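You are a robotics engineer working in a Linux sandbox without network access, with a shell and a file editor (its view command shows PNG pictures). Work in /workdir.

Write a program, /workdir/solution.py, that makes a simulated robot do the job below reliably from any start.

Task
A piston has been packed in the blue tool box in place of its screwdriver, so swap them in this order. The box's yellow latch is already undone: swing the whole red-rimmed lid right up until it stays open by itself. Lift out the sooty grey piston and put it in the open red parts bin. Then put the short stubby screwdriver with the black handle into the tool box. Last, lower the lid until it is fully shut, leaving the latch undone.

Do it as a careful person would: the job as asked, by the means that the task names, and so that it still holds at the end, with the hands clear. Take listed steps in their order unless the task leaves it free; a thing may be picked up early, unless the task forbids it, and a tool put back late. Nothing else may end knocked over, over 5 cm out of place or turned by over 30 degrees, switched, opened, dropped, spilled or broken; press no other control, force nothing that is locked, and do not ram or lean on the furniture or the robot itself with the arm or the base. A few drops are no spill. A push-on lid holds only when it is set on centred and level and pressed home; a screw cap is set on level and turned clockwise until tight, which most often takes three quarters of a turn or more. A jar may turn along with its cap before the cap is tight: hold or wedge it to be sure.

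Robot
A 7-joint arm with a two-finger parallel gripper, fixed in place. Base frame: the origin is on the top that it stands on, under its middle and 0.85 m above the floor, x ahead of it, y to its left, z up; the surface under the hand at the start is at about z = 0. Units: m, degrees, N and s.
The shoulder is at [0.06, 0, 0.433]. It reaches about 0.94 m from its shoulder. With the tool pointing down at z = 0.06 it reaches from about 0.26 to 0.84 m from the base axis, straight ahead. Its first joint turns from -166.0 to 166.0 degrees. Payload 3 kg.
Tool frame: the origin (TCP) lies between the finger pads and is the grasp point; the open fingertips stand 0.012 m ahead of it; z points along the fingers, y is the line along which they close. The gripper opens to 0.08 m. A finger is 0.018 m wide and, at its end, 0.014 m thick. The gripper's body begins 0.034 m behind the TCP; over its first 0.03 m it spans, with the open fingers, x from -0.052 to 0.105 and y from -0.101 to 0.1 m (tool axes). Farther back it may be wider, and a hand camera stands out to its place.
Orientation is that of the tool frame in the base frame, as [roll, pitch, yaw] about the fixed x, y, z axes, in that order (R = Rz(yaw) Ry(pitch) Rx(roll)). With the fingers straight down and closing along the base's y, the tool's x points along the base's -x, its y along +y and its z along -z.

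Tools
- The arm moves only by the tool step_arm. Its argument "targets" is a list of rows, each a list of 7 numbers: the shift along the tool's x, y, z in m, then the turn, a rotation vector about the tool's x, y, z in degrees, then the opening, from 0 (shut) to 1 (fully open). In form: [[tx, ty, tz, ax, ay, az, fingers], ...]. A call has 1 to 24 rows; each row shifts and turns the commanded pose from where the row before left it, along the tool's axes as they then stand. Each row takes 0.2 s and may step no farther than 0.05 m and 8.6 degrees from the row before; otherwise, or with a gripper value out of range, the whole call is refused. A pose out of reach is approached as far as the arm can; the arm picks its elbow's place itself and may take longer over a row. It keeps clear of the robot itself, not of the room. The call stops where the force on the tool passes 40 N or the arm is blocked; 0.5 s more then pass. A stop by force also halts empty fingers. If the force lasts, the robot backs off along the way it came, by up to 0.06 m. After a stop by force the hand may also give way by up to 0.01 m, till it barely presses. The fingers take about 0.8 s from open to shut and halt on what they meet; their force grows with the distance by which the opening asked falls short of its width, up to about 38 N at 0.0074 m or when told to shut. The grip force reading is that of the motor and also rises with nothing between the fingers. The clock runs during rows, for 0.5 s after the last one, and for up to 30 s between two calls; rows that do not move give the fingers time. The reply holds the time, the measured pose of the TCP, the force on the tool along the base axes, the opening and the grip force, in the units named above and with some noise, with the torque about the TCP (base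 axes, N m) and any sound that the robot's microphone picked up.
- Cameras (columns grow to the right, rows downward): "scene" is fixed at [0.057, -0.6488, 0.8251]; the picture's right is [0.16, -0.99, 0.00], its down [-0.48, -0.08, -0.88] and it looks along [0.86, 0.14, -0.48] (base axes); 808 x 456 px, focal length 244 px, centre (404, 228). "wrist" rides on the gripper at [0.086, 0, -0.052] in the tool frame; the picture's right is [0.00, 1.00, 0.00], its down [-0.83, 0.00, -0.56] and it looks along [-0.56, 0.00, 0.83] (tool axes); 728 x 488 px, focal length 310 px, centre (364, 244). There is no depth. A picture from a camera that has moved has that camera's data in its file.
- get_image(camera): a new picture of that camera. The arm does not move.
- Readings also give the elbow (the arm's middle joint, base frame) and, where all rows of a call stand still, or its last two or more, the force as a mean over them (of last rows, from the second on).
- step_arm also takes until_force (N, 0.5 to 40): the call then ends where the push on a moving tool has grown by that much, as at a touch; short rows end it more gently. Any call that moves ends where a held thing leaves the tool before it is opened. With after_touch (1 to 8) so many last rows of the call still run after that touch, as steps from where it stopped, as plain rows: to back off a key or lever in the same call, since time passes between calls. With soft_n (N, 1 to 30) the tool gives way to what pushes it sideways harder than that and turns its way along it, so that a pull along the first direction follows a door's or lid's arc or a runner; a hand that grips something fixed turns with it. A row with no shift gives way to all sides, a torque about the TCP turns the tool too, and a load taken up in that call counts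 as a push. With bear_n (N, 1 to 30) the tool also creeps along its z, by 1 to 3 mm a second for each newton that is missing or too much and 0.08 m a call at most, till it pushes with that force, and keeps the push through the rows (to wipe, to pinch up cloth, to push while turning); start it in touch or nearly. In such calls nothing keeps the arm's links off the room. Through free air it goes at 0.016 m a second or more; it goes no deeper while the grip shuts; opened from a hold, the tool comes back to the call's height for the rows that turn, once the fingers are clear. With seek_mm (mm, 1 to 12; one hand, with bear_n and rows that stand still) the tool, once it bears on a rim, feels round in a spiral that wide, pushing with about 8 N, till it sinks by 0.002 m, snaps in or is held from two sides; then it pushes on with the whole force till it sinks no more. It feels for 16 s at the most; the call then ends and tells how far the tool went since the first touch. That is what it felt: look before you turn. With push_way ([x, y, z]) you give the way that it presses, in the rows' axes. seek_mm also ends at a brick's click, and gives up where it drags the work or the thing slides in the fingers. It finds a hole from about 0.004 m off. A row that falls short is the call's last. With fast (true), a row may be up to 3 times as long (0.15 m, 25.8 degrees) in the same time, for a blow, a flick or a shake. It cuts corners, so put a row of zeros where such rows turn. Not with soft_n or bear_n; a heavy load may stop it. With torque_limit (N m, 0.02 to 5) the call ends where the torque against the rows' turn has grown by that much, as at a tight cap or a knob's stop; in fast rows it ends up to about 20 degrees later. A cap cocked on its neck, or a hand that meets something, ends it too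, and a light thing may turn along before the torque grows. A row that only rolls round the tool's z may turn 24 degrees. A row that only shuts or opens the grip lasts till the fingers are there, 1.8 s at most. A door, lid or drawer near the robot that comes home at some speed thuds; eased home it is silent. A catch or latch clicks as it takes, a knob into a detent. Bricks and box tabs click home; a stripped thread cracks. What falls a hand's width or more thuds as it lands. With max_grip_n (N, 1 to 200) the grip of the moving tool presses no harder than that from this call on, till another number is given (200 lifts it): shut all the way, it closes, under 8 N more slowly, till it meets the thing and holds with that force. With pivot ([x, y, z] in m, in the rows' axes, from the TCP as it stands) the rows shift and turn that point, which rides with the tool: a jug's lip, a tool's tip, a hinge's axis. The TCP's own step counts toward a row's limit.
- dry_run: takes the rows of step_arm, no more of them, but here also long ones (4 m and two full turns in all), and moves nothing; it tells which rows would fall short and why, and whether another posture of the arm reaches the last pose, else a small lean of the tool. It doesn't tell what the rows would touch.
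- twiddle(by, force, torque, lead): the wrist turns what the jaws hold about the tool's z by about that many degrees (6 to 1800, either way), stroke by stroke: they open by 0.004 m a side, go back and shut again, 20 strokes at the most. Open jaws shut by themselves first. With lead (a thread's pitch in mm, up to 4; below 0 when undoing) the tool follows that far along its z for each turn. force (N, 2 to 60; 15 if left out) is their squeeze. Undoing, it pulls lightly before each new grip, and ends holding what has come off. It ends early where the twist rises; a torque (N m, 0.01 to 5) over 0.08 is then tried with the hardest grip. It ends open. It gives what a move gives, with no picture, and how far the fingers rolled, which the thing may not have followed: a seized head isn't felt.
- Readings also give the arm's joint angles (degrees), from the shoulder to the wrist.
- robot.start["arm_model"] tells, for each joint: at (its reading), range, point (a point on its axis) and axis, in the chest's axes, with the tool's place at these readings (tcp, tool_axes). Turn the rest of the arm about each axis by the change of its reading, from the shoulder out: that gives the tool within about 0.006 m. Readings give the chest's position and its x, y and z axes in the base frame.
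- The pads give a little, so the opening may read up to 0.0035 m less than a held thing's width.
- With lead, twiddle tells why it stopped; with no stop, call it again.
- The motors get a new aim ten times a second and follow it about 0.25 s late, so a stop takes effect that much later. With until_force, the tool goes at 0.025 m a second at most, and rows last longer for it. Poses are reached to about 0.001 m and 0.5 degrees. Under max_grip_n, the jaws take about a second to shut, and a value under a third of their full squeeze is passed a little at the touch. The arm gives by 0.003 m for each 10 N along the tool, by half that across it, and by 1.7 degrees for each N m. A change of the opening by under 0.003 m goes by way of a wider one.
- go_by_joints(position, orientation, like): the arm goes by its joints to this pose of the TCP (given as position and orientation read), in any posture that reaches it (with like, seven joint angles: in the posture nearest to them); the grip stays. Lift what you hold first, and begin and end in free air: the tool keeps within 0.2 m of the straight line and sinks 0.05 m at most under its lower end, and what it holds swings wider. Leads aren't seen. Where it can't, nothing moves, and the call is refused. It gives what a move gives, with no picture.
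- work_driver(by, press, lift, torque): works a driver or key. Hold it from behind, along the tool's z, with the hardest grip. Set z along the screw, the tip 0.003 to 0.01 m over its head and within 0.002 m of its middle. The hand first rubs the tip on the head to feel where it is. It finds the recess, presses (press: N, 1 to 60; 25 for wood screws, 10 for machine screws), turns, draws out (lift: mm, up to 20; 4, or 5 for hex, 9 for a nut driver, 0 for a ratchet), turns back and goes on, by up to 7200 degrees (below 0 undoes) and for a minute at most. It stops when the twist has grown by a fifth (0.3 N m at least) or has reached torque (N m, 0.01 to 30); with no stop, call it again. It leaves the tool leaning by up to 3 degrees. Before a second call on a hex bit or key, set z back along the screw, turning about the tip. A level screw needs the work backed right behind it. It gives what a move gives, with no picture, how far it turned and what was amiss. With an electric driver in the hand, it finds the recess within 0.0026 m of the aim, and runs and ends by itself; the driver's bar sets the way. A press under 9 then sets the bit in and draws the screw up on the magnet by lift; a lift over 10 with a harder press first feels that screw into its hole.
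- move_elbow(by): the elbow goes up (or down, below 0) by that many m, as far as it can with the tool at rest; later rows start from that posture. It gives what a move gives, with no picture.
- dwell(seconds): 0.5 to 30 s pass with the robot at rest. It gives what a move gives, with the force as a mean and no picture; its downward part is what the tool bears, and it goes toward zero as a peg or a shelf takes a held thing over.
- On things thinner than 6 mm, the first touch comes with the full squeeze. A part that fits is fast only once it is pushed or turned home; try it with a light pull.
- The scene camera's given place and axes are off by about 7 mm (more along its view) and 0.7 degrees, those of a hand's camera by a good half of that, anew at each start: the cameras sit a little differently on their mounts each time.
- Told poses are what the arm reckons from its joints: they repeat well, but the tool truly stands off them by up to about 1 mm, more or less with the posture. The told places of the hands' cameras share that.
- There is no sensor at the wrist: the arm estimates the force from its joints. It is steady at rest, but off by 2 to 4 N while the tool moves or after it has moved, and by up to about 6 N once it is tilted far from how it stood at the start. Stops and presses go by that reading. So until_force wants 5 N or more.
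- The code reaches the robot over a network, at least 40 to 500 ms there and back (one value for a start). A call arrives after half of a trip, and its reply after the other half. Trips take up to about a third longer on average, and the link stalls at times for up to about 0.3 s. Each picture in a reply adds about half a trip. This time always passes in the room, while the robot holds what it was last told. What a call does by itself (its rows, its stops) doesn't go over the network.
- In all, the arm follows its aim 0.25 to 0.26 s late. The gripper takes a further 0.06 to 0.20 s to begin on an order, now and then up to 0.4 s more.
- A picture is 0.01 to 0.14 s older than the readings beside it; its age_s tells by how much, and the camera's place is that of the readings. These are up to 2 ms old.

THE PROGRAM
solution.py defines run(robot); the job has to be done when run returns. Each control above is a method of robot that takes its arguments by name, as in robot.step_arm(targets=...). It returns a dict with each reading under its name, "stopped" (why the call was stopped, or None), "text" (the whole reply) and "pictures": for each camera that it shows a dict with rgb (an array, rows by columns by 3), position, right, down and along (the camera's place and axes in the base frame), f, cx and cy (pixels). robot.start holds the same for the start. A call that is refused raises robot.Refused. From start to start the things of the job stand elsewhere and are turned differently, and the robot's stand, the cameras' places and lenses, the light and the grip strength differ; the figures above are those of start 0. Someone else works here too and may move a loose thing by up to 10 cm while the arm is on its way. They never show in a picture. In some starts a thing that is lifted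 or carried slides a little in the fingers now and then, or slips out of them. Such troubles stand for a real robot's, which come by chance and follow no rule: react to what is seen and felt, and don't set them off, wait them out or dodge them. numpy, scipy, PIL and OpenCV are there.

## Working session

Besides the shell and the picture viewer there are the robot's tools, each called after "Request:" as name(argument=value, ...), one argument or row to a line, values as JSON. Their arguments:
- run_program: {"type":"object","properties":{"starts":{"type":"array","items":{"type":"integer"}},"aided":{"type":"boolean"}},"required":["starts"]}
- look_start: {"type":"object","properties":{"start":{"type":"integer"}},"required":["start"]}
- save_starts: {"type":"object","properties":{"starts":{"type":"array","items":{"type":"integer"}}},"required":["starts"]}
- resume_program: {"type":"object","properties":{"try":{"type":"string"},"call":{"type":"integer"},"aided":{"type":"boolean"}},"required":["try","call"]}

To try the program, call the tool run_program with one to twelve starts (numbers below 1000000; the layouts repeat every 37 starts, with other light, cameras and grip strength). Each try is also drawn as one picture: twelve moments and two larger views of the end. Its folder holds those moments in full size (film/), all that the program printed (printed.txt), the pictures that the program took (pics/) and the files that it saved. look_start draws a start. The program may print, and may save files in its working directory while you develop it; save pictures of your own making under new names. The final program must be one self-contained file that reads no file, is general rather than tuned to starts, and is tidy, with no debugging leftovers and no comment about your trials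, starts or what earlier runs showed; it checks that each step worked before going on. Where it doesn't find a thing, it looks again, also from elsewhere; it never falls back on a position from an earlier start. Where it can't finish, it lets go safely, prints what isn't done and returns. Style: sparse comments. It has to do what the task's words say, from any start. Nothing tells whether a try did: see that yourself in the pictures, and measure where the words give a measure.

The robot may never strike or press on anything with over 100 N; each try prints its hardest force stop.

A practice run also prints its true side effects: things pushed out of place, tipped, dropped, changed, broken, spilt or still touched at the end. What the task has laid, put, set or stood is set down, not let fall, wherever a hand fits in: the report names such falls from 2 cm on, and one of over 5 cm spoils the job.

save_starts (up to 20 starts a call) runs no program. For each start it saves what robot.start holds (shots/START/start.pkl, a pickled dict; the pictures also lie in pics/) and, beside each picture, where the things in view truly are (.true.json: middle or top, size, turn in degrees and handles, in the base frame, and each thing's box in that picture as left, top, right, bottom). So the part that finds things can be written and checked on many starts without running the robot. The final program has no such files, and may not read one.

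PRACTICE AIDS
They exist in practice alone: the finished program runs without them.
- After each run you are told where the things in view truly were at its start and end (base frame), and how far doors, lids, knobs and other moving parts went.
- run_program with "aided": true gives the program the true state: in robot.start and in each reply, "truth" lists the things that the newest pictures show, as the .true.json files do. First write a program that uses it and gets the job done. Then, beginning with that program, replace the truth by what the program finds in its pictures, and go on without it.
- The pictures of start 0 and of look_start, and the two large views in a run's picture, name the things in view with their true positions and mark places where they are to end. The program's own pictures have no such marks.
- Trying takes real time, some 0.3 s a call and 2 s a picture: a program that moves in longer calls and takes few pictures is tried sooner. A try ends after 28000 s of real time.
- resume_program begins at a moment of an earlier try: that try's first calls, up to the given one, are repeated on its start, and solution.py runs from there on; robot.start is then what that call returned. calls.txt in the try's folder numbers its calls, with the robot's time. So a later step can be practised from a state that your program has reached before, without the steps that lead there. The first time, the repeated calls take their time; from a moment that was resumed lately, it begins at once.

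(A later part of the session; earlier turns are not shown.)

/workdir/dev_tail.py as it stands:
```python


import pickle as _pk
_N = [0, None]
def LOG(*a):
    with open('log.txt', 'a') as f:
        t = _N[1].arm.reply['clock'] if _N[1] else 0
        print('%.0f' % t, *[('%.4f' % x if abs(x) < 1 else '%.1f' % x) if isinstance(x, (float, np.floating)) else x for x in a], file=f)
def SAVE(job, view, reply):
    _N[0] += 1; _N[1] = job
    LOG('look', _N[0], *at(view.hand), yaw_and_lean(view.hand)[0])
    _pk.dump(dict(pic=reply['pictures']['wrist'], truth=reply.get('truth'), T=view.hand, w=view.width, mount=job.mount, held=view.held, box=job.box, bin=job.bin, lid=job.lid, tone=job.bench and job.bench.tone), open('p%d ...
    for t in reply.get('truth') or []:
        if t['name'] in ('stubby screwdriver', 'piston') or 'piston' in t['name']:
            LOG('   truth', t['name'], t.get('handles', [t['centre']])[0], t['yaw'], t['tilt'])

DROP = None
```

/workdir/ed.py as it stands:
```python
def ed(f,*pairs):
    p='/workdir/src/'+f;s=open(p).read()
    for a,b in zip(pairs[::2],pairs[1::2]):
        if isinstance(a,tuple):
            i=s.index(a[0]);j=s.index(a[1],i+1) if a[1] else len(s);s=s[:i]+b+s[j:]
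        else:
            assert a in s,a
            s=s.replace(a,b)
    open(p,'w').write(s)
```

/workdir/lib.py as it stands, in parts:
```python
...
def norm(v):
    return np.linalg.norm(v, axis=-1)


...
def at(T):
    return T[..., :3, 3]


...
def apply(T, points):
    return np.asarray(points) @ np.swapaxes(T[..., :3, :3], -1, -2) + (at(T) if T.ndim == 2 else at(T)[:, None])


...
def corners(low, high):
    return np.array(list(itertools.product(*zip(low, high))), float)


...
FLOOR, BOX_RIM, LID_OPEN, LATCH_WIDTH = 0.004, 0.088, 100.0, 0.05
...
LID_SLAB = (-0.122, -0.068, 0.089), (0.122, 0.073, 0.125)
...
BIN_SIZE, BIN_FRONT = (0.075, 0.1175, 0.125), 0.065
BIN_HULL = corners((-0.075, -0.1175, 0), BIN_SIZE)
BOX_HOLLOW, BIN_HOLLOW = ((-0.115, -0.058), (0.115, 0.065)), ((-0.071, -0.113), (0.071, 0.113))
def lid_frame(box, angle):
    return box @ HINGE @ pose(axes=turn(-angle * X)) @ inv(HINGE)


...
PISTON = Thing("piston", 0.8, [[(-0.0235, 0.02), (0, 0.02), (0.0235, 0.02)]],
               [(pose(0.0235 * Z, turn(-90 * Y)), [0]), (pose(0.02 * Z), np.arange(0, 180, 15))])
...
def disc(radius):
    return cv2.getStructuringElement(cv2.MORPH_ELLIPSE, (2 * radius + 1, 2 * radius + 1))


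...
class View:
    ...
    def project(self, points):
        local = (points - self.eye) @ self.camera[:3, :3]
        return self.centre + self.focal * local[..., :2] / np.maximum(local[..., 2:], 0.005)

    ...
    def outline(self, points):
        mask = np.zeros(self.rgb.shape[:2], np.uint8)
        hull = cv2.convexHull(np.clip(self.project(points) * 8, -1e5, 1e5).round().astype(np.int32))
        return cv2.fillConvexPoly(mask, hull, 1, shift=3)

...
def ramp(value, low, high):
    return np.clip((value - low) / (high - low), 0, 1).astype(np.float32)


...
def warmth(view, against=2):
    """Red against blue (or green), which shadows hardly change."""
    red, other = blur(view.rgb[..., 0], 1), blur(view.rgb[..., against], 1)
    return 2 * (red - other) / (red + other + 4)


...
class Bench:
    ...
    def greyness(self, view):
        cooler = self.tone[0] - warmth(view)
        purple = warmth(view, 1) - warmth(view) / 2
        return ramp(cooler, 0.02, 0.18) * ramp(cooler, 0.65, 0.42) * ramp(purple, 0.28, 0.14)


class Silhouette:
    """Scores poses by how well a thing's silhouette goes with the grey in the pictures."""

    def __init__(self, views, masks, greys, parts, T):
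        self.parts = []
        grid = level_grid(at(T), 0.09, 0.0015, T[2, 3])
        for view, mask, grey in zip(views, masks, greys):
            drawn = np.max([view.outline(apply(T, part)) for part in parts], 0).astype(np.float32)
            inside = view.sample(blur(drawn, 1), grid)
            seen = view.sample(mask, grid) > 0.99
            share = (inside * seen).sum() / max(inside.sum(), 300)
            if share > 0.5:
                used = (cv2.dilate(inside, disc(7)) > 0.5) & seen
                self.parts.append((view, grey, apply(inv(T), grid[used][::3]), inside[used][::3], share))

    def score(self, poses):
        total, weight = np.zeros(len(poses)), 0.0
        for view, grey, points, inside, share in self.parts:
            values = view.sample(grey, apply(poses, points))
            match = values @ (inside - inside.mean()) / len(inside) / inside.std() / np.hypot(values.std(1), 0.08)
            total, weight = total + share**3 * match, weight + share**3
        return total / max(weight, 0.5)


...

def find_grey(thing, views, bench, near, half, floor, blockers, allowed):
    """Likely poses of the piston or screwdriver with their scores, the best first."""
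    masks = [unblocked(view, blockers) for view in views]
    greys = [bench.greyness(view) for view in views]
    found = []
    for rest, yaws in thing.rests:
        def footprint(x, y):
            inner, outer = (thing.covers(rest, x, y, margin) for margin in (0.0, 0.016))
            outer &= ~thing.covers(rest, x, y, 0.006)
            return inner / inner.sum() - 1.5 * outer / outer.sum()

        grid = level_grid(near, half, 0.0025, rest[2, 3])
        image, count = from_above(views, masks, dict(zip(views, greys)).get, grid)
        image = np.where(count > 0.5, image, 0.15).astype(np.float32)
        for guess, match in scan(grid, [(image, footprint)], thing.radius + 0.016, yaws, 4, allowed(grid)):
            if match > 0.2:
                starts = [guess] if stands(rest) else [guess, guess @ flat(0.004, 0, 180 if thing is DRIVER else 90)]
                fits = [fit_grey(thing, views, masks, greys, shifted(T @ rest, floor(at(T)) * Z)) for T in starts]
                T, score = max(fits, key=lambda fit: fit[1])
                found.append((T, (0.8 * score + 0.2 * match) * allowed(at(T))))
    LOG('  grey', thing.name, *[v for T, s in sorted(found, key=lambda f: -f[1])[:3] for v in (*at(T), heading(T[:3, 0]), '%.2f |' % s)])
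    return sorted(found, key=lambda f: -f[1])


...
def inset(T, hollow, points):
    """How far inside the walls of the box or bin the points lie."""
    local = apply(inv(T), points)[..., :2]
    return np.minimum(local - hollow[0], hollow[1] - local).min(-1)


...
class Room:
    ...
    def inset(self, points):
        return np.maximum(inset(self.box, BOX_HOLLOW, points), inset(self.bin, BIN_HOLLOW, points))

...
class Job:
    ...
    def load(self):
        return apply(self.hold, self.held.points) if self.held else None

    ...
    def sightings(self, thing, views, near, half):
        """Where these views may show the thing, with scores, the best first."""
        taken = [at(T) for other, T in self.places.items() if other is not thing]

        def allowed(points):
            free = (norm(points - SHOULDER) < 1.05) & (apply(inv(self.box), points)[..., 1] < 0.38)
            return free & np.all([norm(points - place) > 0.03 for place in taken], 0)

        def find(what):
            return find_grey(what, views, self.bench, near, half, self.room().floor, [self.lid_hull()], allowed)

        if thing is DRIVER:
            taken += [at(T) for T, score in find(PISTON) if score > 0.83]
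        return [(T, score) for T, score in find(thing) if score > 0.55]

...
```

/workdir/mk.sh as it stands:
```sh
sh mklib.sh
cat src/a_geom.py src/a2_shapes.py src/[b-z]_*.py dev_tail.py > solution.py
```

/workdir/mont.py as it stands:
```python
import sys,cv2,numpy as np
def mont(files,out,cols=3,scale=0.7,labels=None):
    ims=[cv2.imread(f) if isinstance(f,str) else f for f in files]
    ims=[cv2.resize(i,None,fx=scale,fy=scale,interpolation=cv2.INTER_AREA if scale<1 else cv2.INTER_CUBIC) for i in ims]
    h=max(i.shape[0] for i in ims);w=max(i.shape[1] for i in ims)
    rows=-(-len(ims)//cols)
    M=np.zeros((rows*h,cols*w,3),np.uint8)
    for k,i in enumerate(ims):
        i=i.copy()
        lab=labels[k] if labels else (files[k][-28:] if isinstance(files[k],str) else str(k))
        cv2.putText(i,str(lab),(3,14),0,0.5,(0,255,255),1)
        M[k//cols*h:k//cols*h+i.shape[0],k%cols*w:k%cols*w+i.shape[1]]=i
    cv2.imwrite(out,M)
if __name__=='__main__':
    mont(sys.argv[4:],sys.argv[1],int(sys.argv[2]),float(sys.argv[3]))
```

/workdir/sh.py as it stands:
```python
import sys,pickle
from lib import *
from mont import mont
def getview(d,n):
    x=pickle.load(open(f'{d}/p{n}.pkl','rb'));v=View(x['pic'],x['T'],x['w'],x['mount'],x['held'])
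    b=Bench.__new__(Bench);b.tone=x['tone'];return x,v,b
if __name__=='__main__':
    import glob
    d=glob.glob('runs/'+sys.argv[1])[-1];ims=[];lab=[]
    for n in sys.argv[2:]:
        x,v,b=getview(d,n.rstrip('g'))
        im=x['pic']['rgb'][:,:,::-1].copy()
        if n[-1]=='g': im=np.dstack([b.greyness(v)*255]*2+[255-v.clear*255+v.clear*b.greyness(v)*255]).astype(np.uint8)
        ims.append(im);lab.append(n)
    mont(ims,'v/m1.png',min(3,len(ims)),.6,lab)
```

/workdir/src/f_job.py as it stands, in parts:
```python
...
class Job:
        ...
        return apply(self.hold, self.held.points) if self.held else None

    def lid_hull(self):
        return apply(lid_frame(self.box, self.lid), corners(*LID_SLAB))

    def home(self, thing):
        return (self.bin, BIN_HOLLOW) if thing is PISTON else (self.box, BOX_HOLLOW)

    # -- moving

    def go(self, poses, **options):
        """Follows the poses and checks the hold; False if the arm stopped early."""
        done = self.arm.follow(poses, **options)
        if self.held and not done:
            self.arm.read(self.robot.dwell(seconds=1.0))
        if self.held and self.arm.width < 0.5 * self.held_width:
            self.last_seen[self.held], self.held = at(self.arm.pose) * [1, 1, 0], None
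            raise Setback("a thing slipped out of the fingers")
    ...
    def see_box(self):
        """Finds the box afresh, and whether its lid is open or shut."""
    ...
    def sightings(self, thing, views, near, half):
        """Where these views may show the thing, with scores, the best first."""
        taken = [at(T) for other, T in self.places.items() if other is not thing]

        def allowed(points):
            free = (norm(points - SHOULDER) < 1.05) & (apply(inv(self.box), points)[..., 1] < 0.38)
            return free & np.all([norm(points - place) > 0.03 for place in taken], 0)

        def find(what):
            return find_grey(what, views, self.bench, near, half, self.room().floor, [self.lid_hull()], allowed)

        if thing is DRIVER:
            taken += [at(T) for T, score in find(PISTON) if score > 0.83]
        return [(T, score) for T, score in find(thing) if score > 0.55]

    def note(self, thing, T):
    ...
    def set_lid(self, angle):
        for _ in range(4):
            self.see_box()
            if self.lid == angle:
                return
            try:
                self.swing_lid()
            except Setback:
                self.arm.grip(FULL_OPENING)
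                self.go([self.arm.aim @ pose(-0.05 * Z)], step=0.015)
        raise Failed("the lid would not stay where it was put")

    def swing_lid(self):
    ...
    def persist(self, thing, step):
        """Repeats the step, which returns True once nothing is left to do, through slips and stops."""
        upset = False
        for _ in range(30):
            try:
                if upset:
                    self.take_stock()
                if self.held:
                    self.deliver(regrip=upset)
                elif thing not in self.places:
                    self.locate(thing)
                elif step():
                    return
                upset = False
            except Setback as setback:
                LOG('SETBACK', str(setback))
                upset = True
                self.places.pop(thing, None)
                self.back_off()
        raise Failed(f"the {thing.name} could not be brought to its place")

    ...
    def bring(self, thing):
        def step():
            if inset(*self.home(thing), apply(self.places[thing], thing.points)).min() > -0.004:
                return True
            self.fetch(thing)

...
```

```bash
cd /workdir && python3 sh.py 016_start13 19 22 24 22g 24g 41; grep -v "way \|elbow" runs/016_start13/log.txt | sed -n 108,135p; tail -40 runs/016_start13/calls.txt | head -3; grep -n "" runs/016_start13/calls.txt | sed -n 70,100p | cut -c1-200
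```

```text
242 look 23 0.4476 0.0608 0.3100 89.3
242    truth sooty piston [0.71, 0.155, 0.024] 87.0 90
242   grey piston 0.5182 -0.1546 0.0200 -0.3000 0.50 | 0.5812 -0.1543 0.0200 1.8 0.50 | 0.3072 -0.1548 0.0200 -1.2 0.48 |
247 look 24 0.6573 0.2853 0.3091 89.3
247    truth sooty piston [0.71, 0.155, 0.024] 87.0 90
247    truth stubby screwdriver [0.802, 0.209, 0.016] 10.0 0
247   grey piston 0.3614 0.1432 0.0200 91.8 0.56 | 0.3539 0.1466 0.0235 -18.3 0.52 | 0.9364 0.3162 0.0200 -132.9 0.41 |
252 look 25 0.3625 0.2043 0.3100 89.3
252    truth sooty piston [0.71, 0.155, 0.024] 87.0 90
252   grey piston 0.3030 0.1452 0.0200 98.1 0.62 | 0.3940 0.1530 0.0200 92.7 0.50 | 0.3053 0.1498 0.0235 15.3 0.49 |
258 look 26 0.7669 0.0567 0.3104 89.3
258    truth sooty piston [0.71, 0.155, 0.024] 87.0 90
258    truth stubby screwdriver [0.802, 0.209, 0.016] 10.0 0
258   grey piston 0.8054 -0.1560 0.0200 -0.3000 0.48 | 0.7109 -0.1551 0.0200 0.3000 0.48 | 0.6022 -0.1554 0.0200 -0.3000 0.47 |
262 look 27 0.7295 0.2566 0.3106 89.2
262    truth sooty piston [0.71, 0.155, 0.024] 87.0 90
262    truth stubby screwdriver [0.802, 0.209, 0.016] 10.0 0
262   grey piston 0.5078 0.1068 0.0200 -146.7 0.46 | 0.9333 0.3177 0.0200 179.4 0.42 | 0.5088 0.1063 0.0235 33.3 0.41 |
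266 look 28 0.5495 0.2786 0.3120 89.3
266    truth sooty piston [0.71, 0.155, 0.024] 87.0 90
266    truth stubby screwdriver [0.802, 0.209, 0.016] 10.0 0
266   grey piston 0.2909 0.1416 0.0200 95.7 0.61 | 0.3038 0.1432 0.0235 -9.3 0.57 | 0.3744 0.1487 0.0200 93.3 0.52 |
271 look 29 0.2917 0.2023 0.3117 89.3
271    truth sooty piston [0.71, 0.155, 0.024] 87.0 90
271   grey piston 0.3087 0.1466 0.0200 95.1 0.65 | 0.1917 0.1688 0.0200 -179.4 0.52 | 0.3074 0.1442 0.0235 -11.7 0.48 |
274 look 30 0.3301 0.2411 0.3119 89.3
274    truth sooty piston [0.71, 0.155, 0.024] 87.0 90
274   grey piston 0.3054 0.1443 0.0200 94.5 0.62 | 0.3949 0.1518 0.0200 90.0 0.58 | 0.1979 0.1651 0.0200 91.5 0.54 |
122 292.6 s get_image
123 297.8 s step_arm
124 299.5 s go_by_joints
70:70 181.7 s go_by_joints
71:71 183.3 s go_by_joints
72:72 183.5 s get_image
73:73 185.1 s step_arm
74:74 190.7 s step_arm
75:75 193.2 s step_arm
76:76 195.3 s step_arm
77:77 197.4 s step_arm
78:78 203.4 s step_arm
79:79 204.9 s go_by_joints
80:80 206.5 s go_by_joints
81:81 208.1 s go_by_joints
82:82 209.6 s go_by_joints
83:83 210.7 s step_arm
84:84 215.5 s step_arm
85:85 217.2 s dwell
86:86 218.8 s step_arm
87:87 220.1 s step_arm
88:88 221.6 s go_by_joints
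89:89 223.5 s step_arm
90:90 223.7 s get_image
91:91 225.9 s step_arm
92:92 226.2 s get_image
93:93 230.7 s step_arm
94:94 231.0 s get_image
95:95 236.2 s step_arm
96:96 236.4 s get_image
97:97 241.6 s step_arm
98:98 241.9 s get_image
99:99 246.7 s step_arm
100:100 246.9 s get_image
```

View /workdir/v/m1.png

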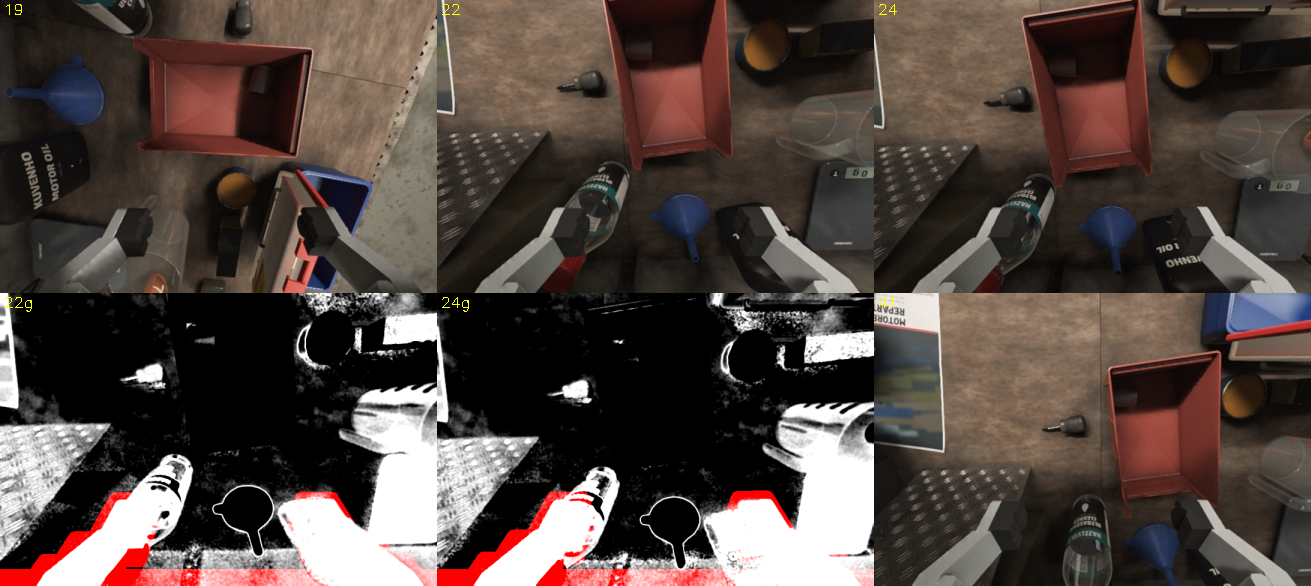

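```bash
cd /workdir && cat > t_inbin.py <<'E'
import glob,pickle,sys
from lib import *
from sh import getview
from mont import mont
items=[('016_start13',n) for n in (19,20,22,24,27,41)]
for d in sorted(glob.glob('runs/01[456]_start*')):
    if 'start13' in d and '016' in d: continue
    for p in sorted(glob.glob(d+'/p*.pkl'),key=lambda s:int(s.split('/p')[-1][:-4])):
        x=pickle.load(open(p,'rb'))
        t=[t for t in x['truth'] or [] if 'piston' in t['name']]
        if t and x['bin'] is not None and x['held'] is None and inset(x['bin'],BIN_HOLLOW,np.array(t[0]['centre']))>0:
            items.append((d[5:],int(p.split('/p')[-1][:-4])));break
ims=[];lab=[]
for d,n in items[:20]:
    x,v,b=getview('runs/'+d,n)
    t=[t for t in x['truth'] if 'piston' in t['name']][0]
    c=v.project(np.array(t['centre'])).astype(int)
    def crop(im):
        im=cv2.copyMakeBorder(im,80,80,80,80,cv2.BORDER_CONSTANT)
        return im[c[1]:c[1]+160,c[0]:c[0]+160]
    w=warmth(v,1)
    m=v.outline(apply(x['bin'],BIN_HULL))>0
    print(d,n,'tone',np.round(b.tone,2),'bin',np.round(np.percentile(w[m&(v.clear>0)],[10,50,90]),2),'piston',np.round(np.percentile(w[c[1]-10:c[1]+10,c[0]-10:c[0]+10],[10,50,90]),2))
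    ims+= [crop(x['pic']['rgb'][:,:,::-1].copy()),crop(cv2.cvtColor(np.clip(w*220,0,255).astype(np.uint8),cv2.COLOR_GRAY2BGR))];lab+=[f'{d[9:]}:{n}','']
mont(ims,'v/m1.png',8,1,lab)
E
python3 t_inbin.py
```

```text
016_start13 19 tone [0.37 0.19] bin [0.29 0.66 0.76] piston [0.2  0.26 0.42]
016_start13 20 tone [0.37 0.19] bin [0.21 0.68 0.74] piston [0.28 0.32 0.44]
016_start13 22 tone [0.37 0.19] bin [0.45 0.65 0.77] piston [0.18 0.24 0.39]
016_start13 24 tone [0.37 0.19] bin [0.36 0.67 0.8 ] piston [0.24 0.31 0.46]
016_start13 27 tone [0.37 0.19] bin [0.33 0.68 0.76] piston [0.14 0.21 0.41]
016_start13 41 tone [0.37 0.19] bin [0.42 0.7  0.76] piston [0.13 0.21 0.44]
015_start0 13 tone [0.24 0.13] bin [0.3  0.55 0.69] piston [-0.02  0.01  0.04]
015_start13 16 tone [0.37 0.19] bin [0.35 0.68 0.84] piston [0.05 0.06 0.08]
015_start16 15 tone [0.3  0.14] bin [0.33 0.62 0.71] piston [-0.    0.01  0.02]
015_start18 15 tone [0.36 0.19] bin [0.37 0.68 0.77] piston [0.05 0.07 0.11]
015_start30 13 tone [0.28 0.16] bin [0.36 0.62 0.77] piston [0.02 0.03 0.07]
015_start36 15 tone [0.29 0.17] bin [0.3  0.6  0.73] piston [0.03 0.06 0.11]
015_start6 15 tone [0.36 0.18] bin [0.28 0.69 0.87] piston [0.04 0.05 0.06]
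016_start1 13 tone [0.26 0.12] bin [0.35 0.6  0.75] piston [-0.02  0.    0.03]
016_start10 13 tone [0.29 0.16] bin [0.32 0.59 0.76] piston [0.02 0.05 0.08]
016_start30 13 tone [0.28 0.16] bin [0.34 0.62 0.78] piston [0.02 0.05 0.09]
016_start33 13 tone [0.32 0.16] bin [0.37 0.66 0.73] piston [0.02 0.03 0.06]
016_start4 17 tone [0.35 0.19] bin [0.34 0.65 0.78] piston [0.04 0.06 0.08]
016_start5 13 tone [0.44 0.24] bin [0.38 0.77 0.94] piston [0.1  0.13 0.17]
016_start7 19 tone [0.3  0.15] bin [0.48 0.66 0.75] piston [0.02 0.03 0.05]
```

View /workdir/v/m1.png

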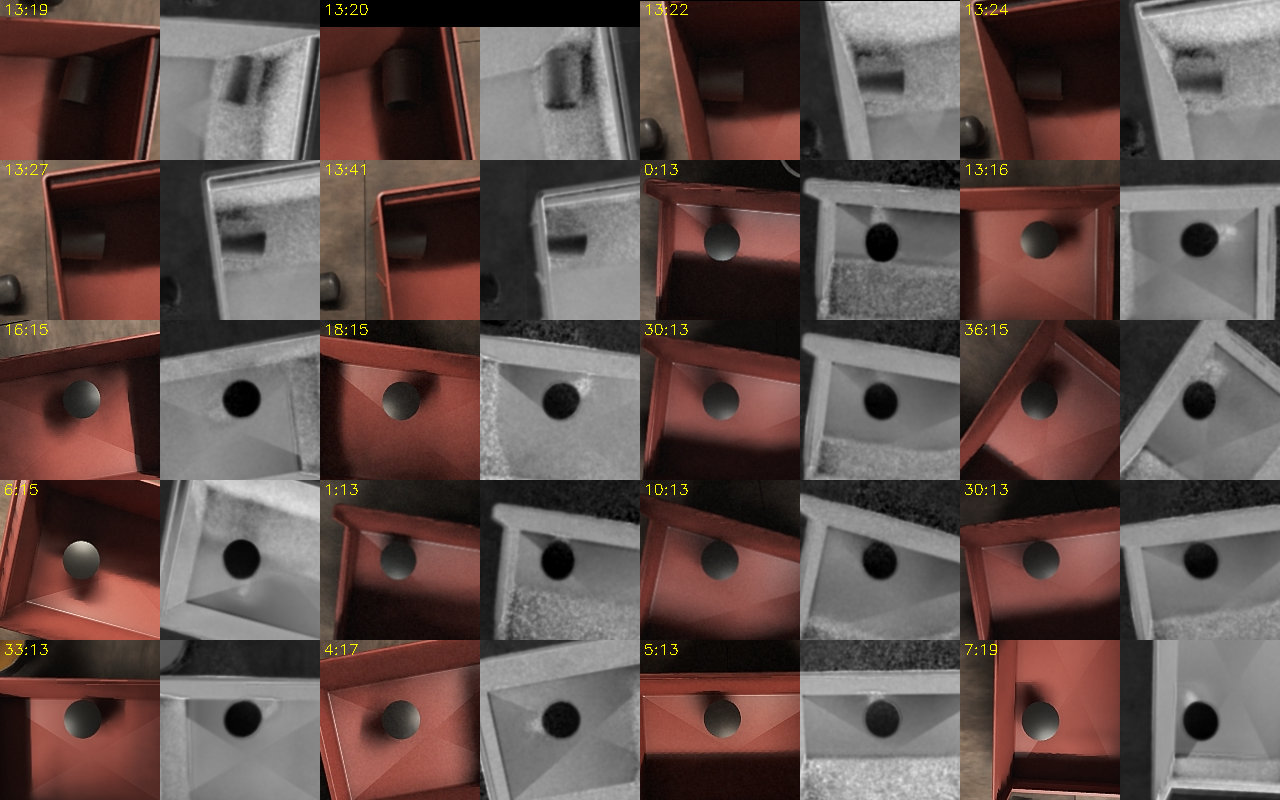

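```bash
cd /workdir && python3 - <<'E'
from ed import ed
ed('d_find.py',
'''class Silhouette:''','''def greyness_in_bin(view, parts_bin, elsewhere):
    """The bin tints what lies in it, so there grey only means less red than the bin."""
    (w, n), h = BIN_HOLLOW[1], BIN_SIZE[2]
    mouth, front = (view.outline(apply(parts_bin, corners((-w, -n, h), end))) for end in ((w, 0.098, h), (w, -n, BIN_FRONT)))
    inside = cv2.erode(mouth * (1 - front) * view.clear, disc(3)) > 0
    red = warmth(view, 1)
    return np.where(inside, ramp(np.median(red[inside]) - red, 0.08, 0.3), elsewhere) if inside.any() else elsewhere


class Silhouette:''',
'def find_grey(thing, views, bench, near','def find_grey(thing, views, greys, near',
'''    greys = [bench.greyness(view) for view in views]
''','')
ed('f_job.py',
'''        def find(what):
            return find_grey(what, views, self.bench, near,''','''        def find(what):
            return find_grey(what, views, greys, near,''',
'''if other is not thing]

        def allowed''','''if other is not thing]
        greys = [greyness_in_bin(view, self.bin, self.bench.greyness(view)) for view in views]

        def allowed''')
E
sh mk.sh; cat > t_inbin2.py <<'E'
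import glob,pickle,sys
import lib
from lib import *
from sh import getview
lib.LOG=lambda *a:None
pos=[];neg=[]
for d in sorted(glob.glob('runs/01[56]_start*')):
    for p in sorted(glob.glob(d+'/p*.pkl'),key=lambda s:int(s.split('/p')[-1][:-4])):
        n=int(p.split('/p')[-1][:-4])
        x,v,b=getview(d,n)
        if x['bin'] is None or norm((v.eye-at(x['bin']))[:2])>0.25 or x['held'] is not None: continue
        t=[t for t in x['truth'] or [] if 'piston' in t['name']]
        there=t and inset(x['bin'],BIN_HOLLOW,np.array(t[0]['centre']))>0
        g=greyness_in_bin(v,x['bin'],b.greyness(v))
        f=find_grey(PISTON,[v],[g],at(x['bin']),0.14,lambda p:FLOOR,[apply(lid_frame(x['box'],x['lid']),corners(*LID_SLAB))],lambda p:inset(x['bin'],BIN_HOLLOW,p)>0.01)
        s=f[0][1] if f else 0
        (pos if there else neg).append((round(float(s),2),d[5:],n,round(norm((v.eye-at(x['bin']))[:2]),2),round(norm(at(f[0][0])-t[0]['centre']),3) if there and f else None, round(inset(x['bin'],BIN_HOLLOW,apply(f[0][0],PISTON.points)).min(),3) if f else None))
print(len(pos),len(neg))
for p in sorted(pos)[:40]: print('pos',*p)
for p in sorted(neg)[-8:]: print('neg',*p)
E
time python3 t_inbin2.py
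```

```text
76 46
pos 0.51 016_start5 13 0.04 0.045 0.004
pos 0.63 016_start13 42 0.08 0.009 0.001
pos 0.64 016_start13 28 0.11 0.009 -0.0
pos 0.66 016_start13 20 0.1 0.008 0.001
pos 0.71 016_start13 24 0.0 0.009 -0.001
pos 0.72 016_start13 38 0.06 0.009 0.002
pos 0.73 016_start13 27 0.08 0.007 0.003
pos 0.73 016_start13 41 0.13 0.008 0.012
pos 0.74 016_start13 19 0.0 0.01 0.0
pos 0.74 016_start13 36 0.07 0.012 0.003
pos 0.74 016_start7 20 0.11 0.001 0.014
pos 0.76 016_start13 22 0.04 0.01 0.001
pos 0.81 016_start1 13 0.06 0.003 0.012
pos 0.82 016_start1 16 0.24 0.003 0.013
pos 0.84 016_start10 15 0.25 0.001 0.007
pos 0.85 015_start0 18 0.21 0.003 0.025
pos 0.85 015_start13 26 0.15 0.002 0.02
pos 0.85 015_start13 31 0.15 0.002 0.02
pos 0.85 015_start13 36 0.15 0.002 0.02
pos 0.85 015_start13 41 0.15 0.002 0.021
pos 0.85 015_start13 46 0.15 0.002 0.02
pos 0.85 015_start13 51 0.14 0.001 0.02
pos 0.85 015_start13 81 0.14 0.001 0.02
pos 0.86 015_start13 21 0.15 0.001 0.02
pos 0.86 015_start13 56 0.14 0.002 0.02
pos 0.86 015_start13 61 0.14 0.002 0.02
pos 0.86 015_start13 71 0.14 0.002 0.02
pos 0.86 015_start13 76 0.14 0.002 0.02
pos 0.86 015_start13 86 0.14 0.001 0.02
pos 0.86 015_start13 91 0.14 0.001 0.019
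pos 0.87 015_start0 19 0.17 0.002 0.024
pos 0.87 015_start13 66 0.14 0.002 0.02
pos 0.87 016_start30 13 0.05 0.001 0.008
pos 0.88 015_start0 16 0.1 0.002 0.023
pos 0.88 015_start13 16 0.06 0.002 0.018
pos 0.88 015_start13 19 0.11 0.002 0.018
pos 0.88 015_start13 24 0.11 0.002 0.018
pos 0.88 015_start13 34 0.11 0.003 0.019
pos 0.88 015_start13 39 0.11 0.003 0.018
pos 0.88 015_start13 44 0.11 0.002 0.02
neg 0.0 016_start33 7 0.2 None None
neg 0.0 016_start4 7 0.24 None None
neg 0.0 016_start4 14 0.23 None None
neg 0.0 016_start4 19 0.21 None None
neg 0.0 016_start4 20 0.15 None None
neg 0.0 016_start5 7 0.21 None None
neg 0.0 016_start5 14 0.25 None None
neg 0.0 016_start7 9 0.18 None None
real	0m32.621s
user	0m31.077s
sys	0m2.681s
```

```bash
cd /workdir && python3 - <<'E'
from ed import ed
ed('d_find.py',
'''    return np.where(inside, ramp(np.median(red[inside]) - red, 0.08, 0.3), elsewhere) if inside.any() else elsewhere
''','''    return np.where(inside, ramp(np.percentile(red[inside], 20) - red, 0.05, 0.25), elsewhere) if inside.any() else elsewhere
''')
E
sh mk.sh; python3 t_inbin2.py | (head -18; echo; tail -3)
```

```text
76 46
pos 0.63 016_start13 28 0.11 0.009 -0.0
pos 0.63 016_start13 42 0.08 0.009 0.001
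pos 0.66 016_start13 20 0.1 0.008 0.001
pos 0.68 016_start13 24 0.0 0.009 -0.001
pos 0.72 016_start13 22 0.04 0.01 0.001
pos 0.72 016_start13 27 0.08 0.008 0.002
pos 0.72 016_start7 20 0.11 0.001 0.014
pos 0.73 016_start13 19 0.0 0.01 0.0
pos 0.73 016_start13 36 0.07 0.012 0.003
pos 0.73 016_start13 38 0.06 0.009 0.002
pos 0.74 016_start13 41 0.13 0.008 0.012
pos 0.82 016_start1 16 0.24 0.003 0.013
pos 0.84 015_start13 51 0.14 0.001 0.02
pos 0.84 016_start10 15 0.25 0.001 0.007
pos 0.85 015_start0 18 0.21 0.003 0.025
pos 0.85 015_start13 21 0.15 0.001 0.02
pos 0.85 015_start13 26 0.15 0.002 0.02
```

```bash
cd /workdir && python3 - <<'E'
from ed import ed
ed('f_job.py',
'''        return [(T, score) for T, score in find(thing) if score > 0.55]
''','''        # Nothing else that is grey lies in the bin, so a poorer match will do for the piston there.
        return [(T, score + 0.2 * (thing is PISTON and self.is_home(thing, T))) for T, score in find(thing) if score > 0.55]
''',
'''    # -- moving
''','''    def is_home(self, thing, T):
        return inset(*self.home(thing), apply(T, thing.middle)) > 0.005

    # -- moving
''',
'''            if inset(*self.home(thing), apply(self.places[thing], thing.points)).min() > -0.004:
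''','''            if self.is_home(thing, self.places[thing]):
''')
E
for s in 4 7; do echo == $s; grep -v "way \|elbow\|joint\|chest\|grip_\|truth stubby" runs/016_start$s/log.txt | awk '/box .* 100.0/{f=1} f' | head -48 | cut -c1-150; done
```

```text
== 4
81 box 0.5505 0.0044 0.0000 -0.4000 100.0
84 look 10 0.5505 0.0627 0.3111 89.4
84    truth sooty piston [0.551, -0.003, 0.028] 0.0000 0
84   grey piston 0.5503 -0.0034 0.0275 -11.7 0.97 | 0.5512 -0.0077 0.0240 119.1 0.72 | 0.6736 -0.1522 0.0200 2.7 0.50 |
84   search 6.5 0.0000 0.0000 0.8225 0.1688 0.0515 -151.0 9.5 1.9
84   search 1.3 0.0000 0.0000 0.7830 0.1215 0.0452 15.5 -0.1792 12.7
84   search 7.8 0.0000 0.0000 0.8107 0.1785 0.0596 -155.2 7.6 4.3
84   search 0.1824 0.0000 9.3 0.5503 -0.0034 0.0366 83.5 -1.0 0.6618
110 look 11 0.5499 -0.0032 0.1745 83.6
110    truth sooty piston [0.551, -0.003, 0.028] 0.0000 0
110   grey piston 0.5502 -0.0042 0.0275 13.2 0.83 | 0.5488 -0.0052 0.0240 78.0 0.74 |
110 pick piston -0.0001 -0.0007 0.0000 0.0000 0.5502 -0.0042 0.0275 13.2
120 STOP clock: 120.0
position: [0.551, -0.0042, 0.0554]
orientation: [179.7, -1.0, -96.4]
wrist_force: [1.0, 0.0, 1.5]
wrist_torque: [0.06, 0.11, -0.1]
stopped in row 3: the force on the tool changed by as much as was asked; the commanded pose now lies on the row's line, as far along as the tool got 0
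120 lowered 0.0008 -0.0000 0.0188 1.0 0.0000 1.5
128 look 12 0.5503 -0.0157 0.3000 89.6
128    truth sooty piston [0.618, 0.009, 0.028] 0.0000 0
128 shut 0.3374 0.3897
128 open 1.1 0.9487
128 box 0.5505 0.0044 0.0000 -0.5067 100.0
131 look 13 0.5507 0.0576 0.3097 89.3
131    truth sooty piston [0.618, 0.009, 0.028] 0.0000 0
131   grey piston 0.6183 0.0092 0.0275 19.8 0.91 | 0.6212 0.0063 0.0240 79.2 0.73 | 0.6759 -0.1527 0.0200 3.3 0.50 |
134 look 14 0.6189 0.0710 0.3100 89.4
134    truth sooty piston [0.618, 0.009, 0.028] 0.0000 0
134   grey piston 0.6179 0.0092 0.0275 -28.8 0.97 | 0.6179 0.0064 0.0240 91.8 0.70 |
134   search 6.6 0.0000 0.0000 0.8217 0.1690 0.0519 -151.3 9.6 2.1
134   search 1.3 0.0000 0.0000 0.7815 0.1267 0.0454 14.0 0.7446 13.0
134   search 7.8 0.0000 -0.0000 0.8106 0.1734 0.0598 -152.8 5.1 4.2
134   search 13.2 0.0000 35.0 0.6104 0.0091 0.0449 88.7 8.0 -16.7
134   search 11.4 0.0000 35.1 0.6030 0.0101 0.0439 87.9 8.9 -16.8
134   search 12.9 0.0000 20.3 0.5997 0.0147 0.0525 89.4 -0.1707 -13.0
178 look 15 0.5976 0.0071 0.1805 87.9
178    truth sooty piston [0.618, 0.009, 0.028] 0.0000 0
178   grey piston 0.6167 0.0092 0.0275 -6.9 0.84 | 0.6221 0.0140 0.0240 96.9 0.72 |
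178 pick piston -0.0011 0.0000 0.0000 0.0000 0.6167 0.0092 0.0275 -6.9
188 lowered 0.0002 0.0001 0.0001 2.0 0.7000 -1.5
190 gripped 0.0417 0.0046 -0.0000 0.0241 -0.1684 -0.0000 -0.9857 0.1000 1.9 9.4
192   search 0.9244 0.0000 -0.0000 0.8237 0.1462 0.0576 -152.8 5.4 1.8
214 look 16 0.8241 0.1444 0.1955 -152.8
214    truth sooty piston [0.828, 0.149, 0.173] 129.0 6
214 put 0.8006 0.0007 -0.0008 0.0000 -0.0533
223 lowered -0.0006 0.0003 -0.0004 0.2000 0.1000 -1.5
231 look 17 0.7641 0.1382 0.3099 -167.7
== 7
82 box 0.5495 -0.0023 0.0000 -0.5600 100.0
86 look 12 0.5502 0.0597 0.3115 89.5
86    truth sooty piston [0.55, -0.007, 0.028] 0.0000 0
86   grey piston 0.5493 -0.0100 0.0275 -24.3 0.98 | 0.5478 -0.0070 0.0240 114.9 0.70 | 0.6825 -0.1545 0.0200 1.8 0.50 |
86   search 1.9 0.0000 0.0000 0.8100 0.1284 0.0484 -0.4910 6.0 6.0
86   search 8.4 0.0000 0.0000 0.8502 0.1201 0.0635 -172.4 7.6 -4.9
86   search 5.0 0.0000 0.0000 0.8273 0.1331 0.0508 -13.9 11.2 1.4
86   search 0.1830 0.0000 10.4 0.5492 -0.0101 0.0365 86.6 -0.5173 0.3901
112 look 13 0.5488 -0.0098 0.1743 86.5
112    truth sooty piston [0.55, -0.007, 0.028] 0.0000 0
112   grey piston 0.5500 -0.0099 0.0275 10.8 0.84 | 0.5525 -0.0103 0.0240 102.0 0.74 |
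112 pick piston 0.0008 0.0002 0.0000 0.0000 0.5500 -0.0099 0.0275 10.8
121 STOP clock: 120.8
position: [0.5501, -0.0101, 0.0632]
orientation: [179.6, -0.6, -93.6]
wrist_force: [3.2, 0.7, 3.5]
wrist_torque: [0.05, 0.44, 0.07]
stopped in row 13: the force on the tool changed by as much as was asked; the commanded pose now lies on the row's line, as far along as the tool got 
121 lowered 0.0001 -0.0001 0.0267 3.2 0.7000 3.5
130 look 14 0.5488 -0.0225 0.3002 89.4
130    truth sooty piston [0.499, -0.012, 0.028] -2.0 0
130 shut 0.3909 0.3371
130 open 1.1 0.9496
130 box 0.5495 -0.0023 0.0000 -0.5600 100.0
133 look 15 0.5500 0.0520 0.3099 89.6
133    truth sooty piston [0.499, -0.012, 0.028] -2.0 0
133   grey piston 0.4977 -0.0146 0.0275 -19.5 0.95 | 0.4943 -0.0117 0.0240 104.7 0.70 | 0.5610 -0.1576 0.0200 0.3000 0.48 |
137 look 16 0.4983 0.0468 0.3098 89.6
137    truth sooty piston [0.499, -0.012, 0.028] -2.0 0
137   grey piston 0.4988 -0.0149 0.0275 6.3 0.98 | 0.4964 -0.0110 0.0240 119.7 0.70 |
137   search 1.9 0.0000 0.0000 0.8103 0.1306 0.0477 -0.2511 4.3 5.7
137   search 8.4 0.0000 0.0000 0.8502 0.1201 0.0635 -172.4 7.6 -4.9
137   search 5.0 0.0000 0.0000 0.8273 0.1331 0.0508 -13.9 11.2 1.4
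137   search 2.8 0.0000 13.5 0.4990 -0.0149 0.0387 101.7 0.1713 17.9
137   search 2.8 0.0000 14.0 0.5035 -0.0143 0.0385 100.1 0.1704 17.4
162 look 17 0.5049 -0.0154 0.1758 101.8
162    truth sooty piston [0.499, -0.012, 0.028] -2.0 0
162   grey piston 0.4996 -0.0149 0.0275 -2.7 0.87 | 0.4981 -0.0145 0.0240 106.2 0.79 |
162 pick piston 0.0009 -0.0000 0.0000 0.0000 0.4996 -0.0149 0.0275 -2.7
173 lowered -0.0005 -0.0002 -0.0004 0.6000 0.3000 2.4
175 gripped 0.0389 0.0007 -0.0000 0.0118 -0.0712 0.0000 -0.9975 0.9000 0.1000 6.0
177   search 1.5 0.0000 0.0000 0.8123 0.1275 0.0481 -1.6 3.4 5.1
177   search 8.0 0.0000 0.0000 0.8496 0.1174 0.0642 177.3 2.5 -5.1
177   search 7.9 0.0000 0.0000 0.8498 0.1195 0.0638 -176.3 5.8 -4.9
205 look 18 0.8141 0.1264 0.1862 -1.6
205    truth sooty piston [0.816, 0.127, 0.178] -104.0 10
205 put 0.7660 0.0014 0.0001 0.0000 0.4533
215 lowered 0.0001 0.0007 -0.0003 0.3000 -0.1000 1.7
```

```bash
cd /workdir && grep "RAKE\|pick\|gripped\|ASIDE\|truth stubby\|lowered\|SETB" runs/016_start30/log.txt | cut -c1-110 | uniq -f1; cat mk.sh sm.py drop_tail.py
```

```text
5    truth stubby screwdriver [0.586, -0.687, 0.016] 23.0 0
130 pick piston 0.0000 0.0001 0.0000 0.0000 0.3807 -0.3947 0.0275 12.3
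141 lowered -0.0002 -0.0003 0.0002 -0.7000 0.5000 1.0
143 gripped 0.0394 -0.0000 -0.0000 0.0095 0.0035 -0.0000 -1.0000 0.9000 -1.2 1.0
166    truth stubby screwdriver [0.586, -0.687, 0.016] 23.0 0
176 lowered -0.0003 -0.0010 0.0000 0.6000 -0.5000 -0.9000
186    truth stubby screwdriver [0.586, -0.687, 0.016] 23.0 0
186 RAKE 13.9 -0.0700 0.0700
211    truth stubby screwdriver [0.586, -0.687, 0.016] 23.0 0
211 pick screwdriver 0.0023 -0.0045 0.0000 7.0 0.5864 -0.6879 0.0165 29.1
211 RAKE 13.3 -0.0700 0.0700
230    truth stubby screwdriver [0.586, -0.687, 0.016] 23.0 0
230 pick screwdriver -0.0005 0.0011 0.0000 0.6000 0.5861 -0.6871 0.0165 28.5
242 lowered 0.0003 -0.0018 0.0042 1.2 1.4 1.7
268    truth stubby screwdriver [0.586, -0.687, 0.016] 23.0 0
268 RAKE 14.5 -0.0700 0.0700
299    truth stubby screwdriver [0.586, -0.687, 0.016] 23.0 0
299 pick screwdriver 0.0019 -0.0047 0.0000 7.0 0.5861 -0.6876 0.0165 29.1
299 RAKE 13.1 -0.0700 0.0700
322    truth stubby screwdriver [0.586, -0.687, 0.016] 23.0 0
322 pick screwdriver -0.0024 0.0040 0.0000 7.0 0.5853 -0.6872 0.0165 22.1
322 RAKE 13.8 -0.0700 0.0700
349    truth stubby screwdriver [0.586, -0.687, 0.016] 23.0 0
349 pick screwdriver 0.0027 -0.0037 0.0000 7.0 0.5864 -0.6874 0.0165 29.1
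349 RAKE 13.9 -0.0700 0.0700
369    truth stubby screwdriver [0.586, -0.687, 0.016] 23.0 0
369 pick screwdriver 0.0001 0.0002 0.0000 0.3000 0.5864 -0.6871 0.0165 29.4
380 lowered 0.0006 -0.0006 0.0024 1.0 0.0000 3.9
407    truth stubby screwdriver [0.571, -0.667, 0.017] 43.0 78
407 RAKE 1.1 -0.0400 0.0600
428    truth stubby screwdriver [0.571, -0.667, 0.017] 43.0 78
428 pick screwdriver 0.0001 -0.0002 0.0000 0.4000 0.5705 -0.6672 0.0165 35.5
439 lowered 0.0028 0.0012 0.0113 2.3 -1.8 0.7000
455    truth stubby screwdriver [0.554, -0.643, 0.016] 34.0 166
467 pick screwdriver -0.0008 -0.0008 0.0000 1.6 0.5527 -0.6430 0.0165 35.5
479 lowered -0.0001 0.0004 -0.0001 1.1 -0.3000 0.4000
481 gripped 0.0338 0.0001 0.0000 0.0073 -1.0000 -0.0000 0.0063 -0.2000 -0.2000 -0.9000
498    truth stubby screwdriver [0.377, -0.406, 0.158] 38.0 159
507 lowered 0.0007 0.0008 0.0022 1.0 -0.3000 5.2
521    truth stubby screwdriver [0.373, -0.409, 0.02] 37.0 166
sh mklib.sh
cat src/a_geom.py src/a2_shapes.py src/[b-z]_*.py dev_tail.py > solution.py
import sys,glob,re,numpy as np
for d in sorted(sum([glob.glob('runs/'+a+'*') for a in sys.argv[1:]],[]),key=lambda d:(d[:8],int(d.split('start')[1]))):
    L=[l.split() for l in open(d+'/log.txt')];out=[];tr={};n=0;last=None;low=1;second=0
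    for l in L:
        if len(l)<2: continue
        k=l[1]
        if k=='look': tr={};n=l[2]
        if k=='truth':
            s=' '.join(l);tr[l[3]]=np.array(eval(re.search(r'\[.*\]',s).group())+[float(l[-2])])
        if k=='search': last=l
        if k=='grey':
            sc=[float(l[i-1]) for i,x in enumerate(l) if x=='|']
            if l[2][0]=='s' and (not sc or sc[0]<.63): out.append('%s?%s@%s'%(l[2][0],sc[:1],n))
        if k=='way' and float(l[2])>12: out.append('way%s@%s'%(l[2],n))
        if k=='pick':
            v=np.array(l[3:],float);t=tr.get(l[2])
            out.append('pick-%s@%s'%(l[2][0],n)+('(moved %.0f %.0f°)'%(np.hypot(*v[:2])*1000,v[3]) if np.hypot(*v[:2])>.004 or v[3]>5 else '')+('' if t is None else '[%.1f %.1f %.0f]'%(*(v[4:6]-t[:2])*1000,((v[7]-t[3]+180)%360-180)*(l[2][0]=='s'))))
        if k=='lowered':
            v=np.array(l[2:],float)
            if np.linalg.norm(v[:3])>.0025: out.append('short(%.0f %.0f %.0f F%.0f %.0f %.0f)'%(*v[:3]*1000,*v[3:]))
        if k=='gripped': out.append('w%.1f'%(float(l[2])*1000))
        if k=='put': out.append('put%s(%.0f %.0f %.1f)'%(l[2][1:4],float(l[3])*1000,float(l[4])*1000,float(l[6])))
        if k=='STOP': out.append('STOP@%s:'%l[0]+' '.join(l[2:])[:70])
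        if k=='SETBACK': out.append('SETBACK:'+' '.join(l[2:6]))
        if k.isupper() and k not in('STOP','SETBACK') and len(k)>3: out.append(' '.join(l[1:]))
        if k=='elbow' and l[2]=='refused': out.append('elbowrefused')
    print(d[5:],' '.join(out),open(d+'/printed.txt').read()[-400:].strip())

# practice: open the fingers once per thing while carrying, to rehearse the recovery
_put = Job.put_home; _done = set()
def _drop(self, plan):
    if self.held not in _done and self.held.name in DROP:
        _done.add(self.held)
        rnd = np.random.default_rng(int(self.arm.reply['clock'] * 10))
        way = plan_way(self.room(), self.arm.sweep(hover(plan.pose)), (0, 0), self.arm.width, self.load())
        lo, hi = DROP[self.held.name]; f = rnd.uniform(lo, hi)
        if f < 0: self.go([shifted(self.arm.aim, (1 + f) * (at(way[0]) - at(self.arm.aim)))])
        else: self.go(way[:1 + int(f * len(way))])
        LOG('DROP', *at(self.arm.pose))
        self.arm.fingers = 0.7; self.arm.follow([shifted(self.arm.aim, [*rnd.uniform(-.02, .02, 2), .01])], step=.008); self.arm.grip(0)
    return _put(self, plan)
Job.put_home = _drop
```

```bash
cd /workdir && python3 - <<'E'
from ed import ed
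ed('f_job.py',
'''        for _ in range(4):
            self.see_box()
            if self.lid == angle:
                return
            try:
                self.swing_lid()
''','''        for _ in range(5):
            try:
                self.see_box()
                if self.lid == angle:
                    return
                self.swing_lid()
''','for _ in range(30):','for _ in range(40):')
E
sh mk.sh; python3 -c "import solution"
```

```text
(no output)
```

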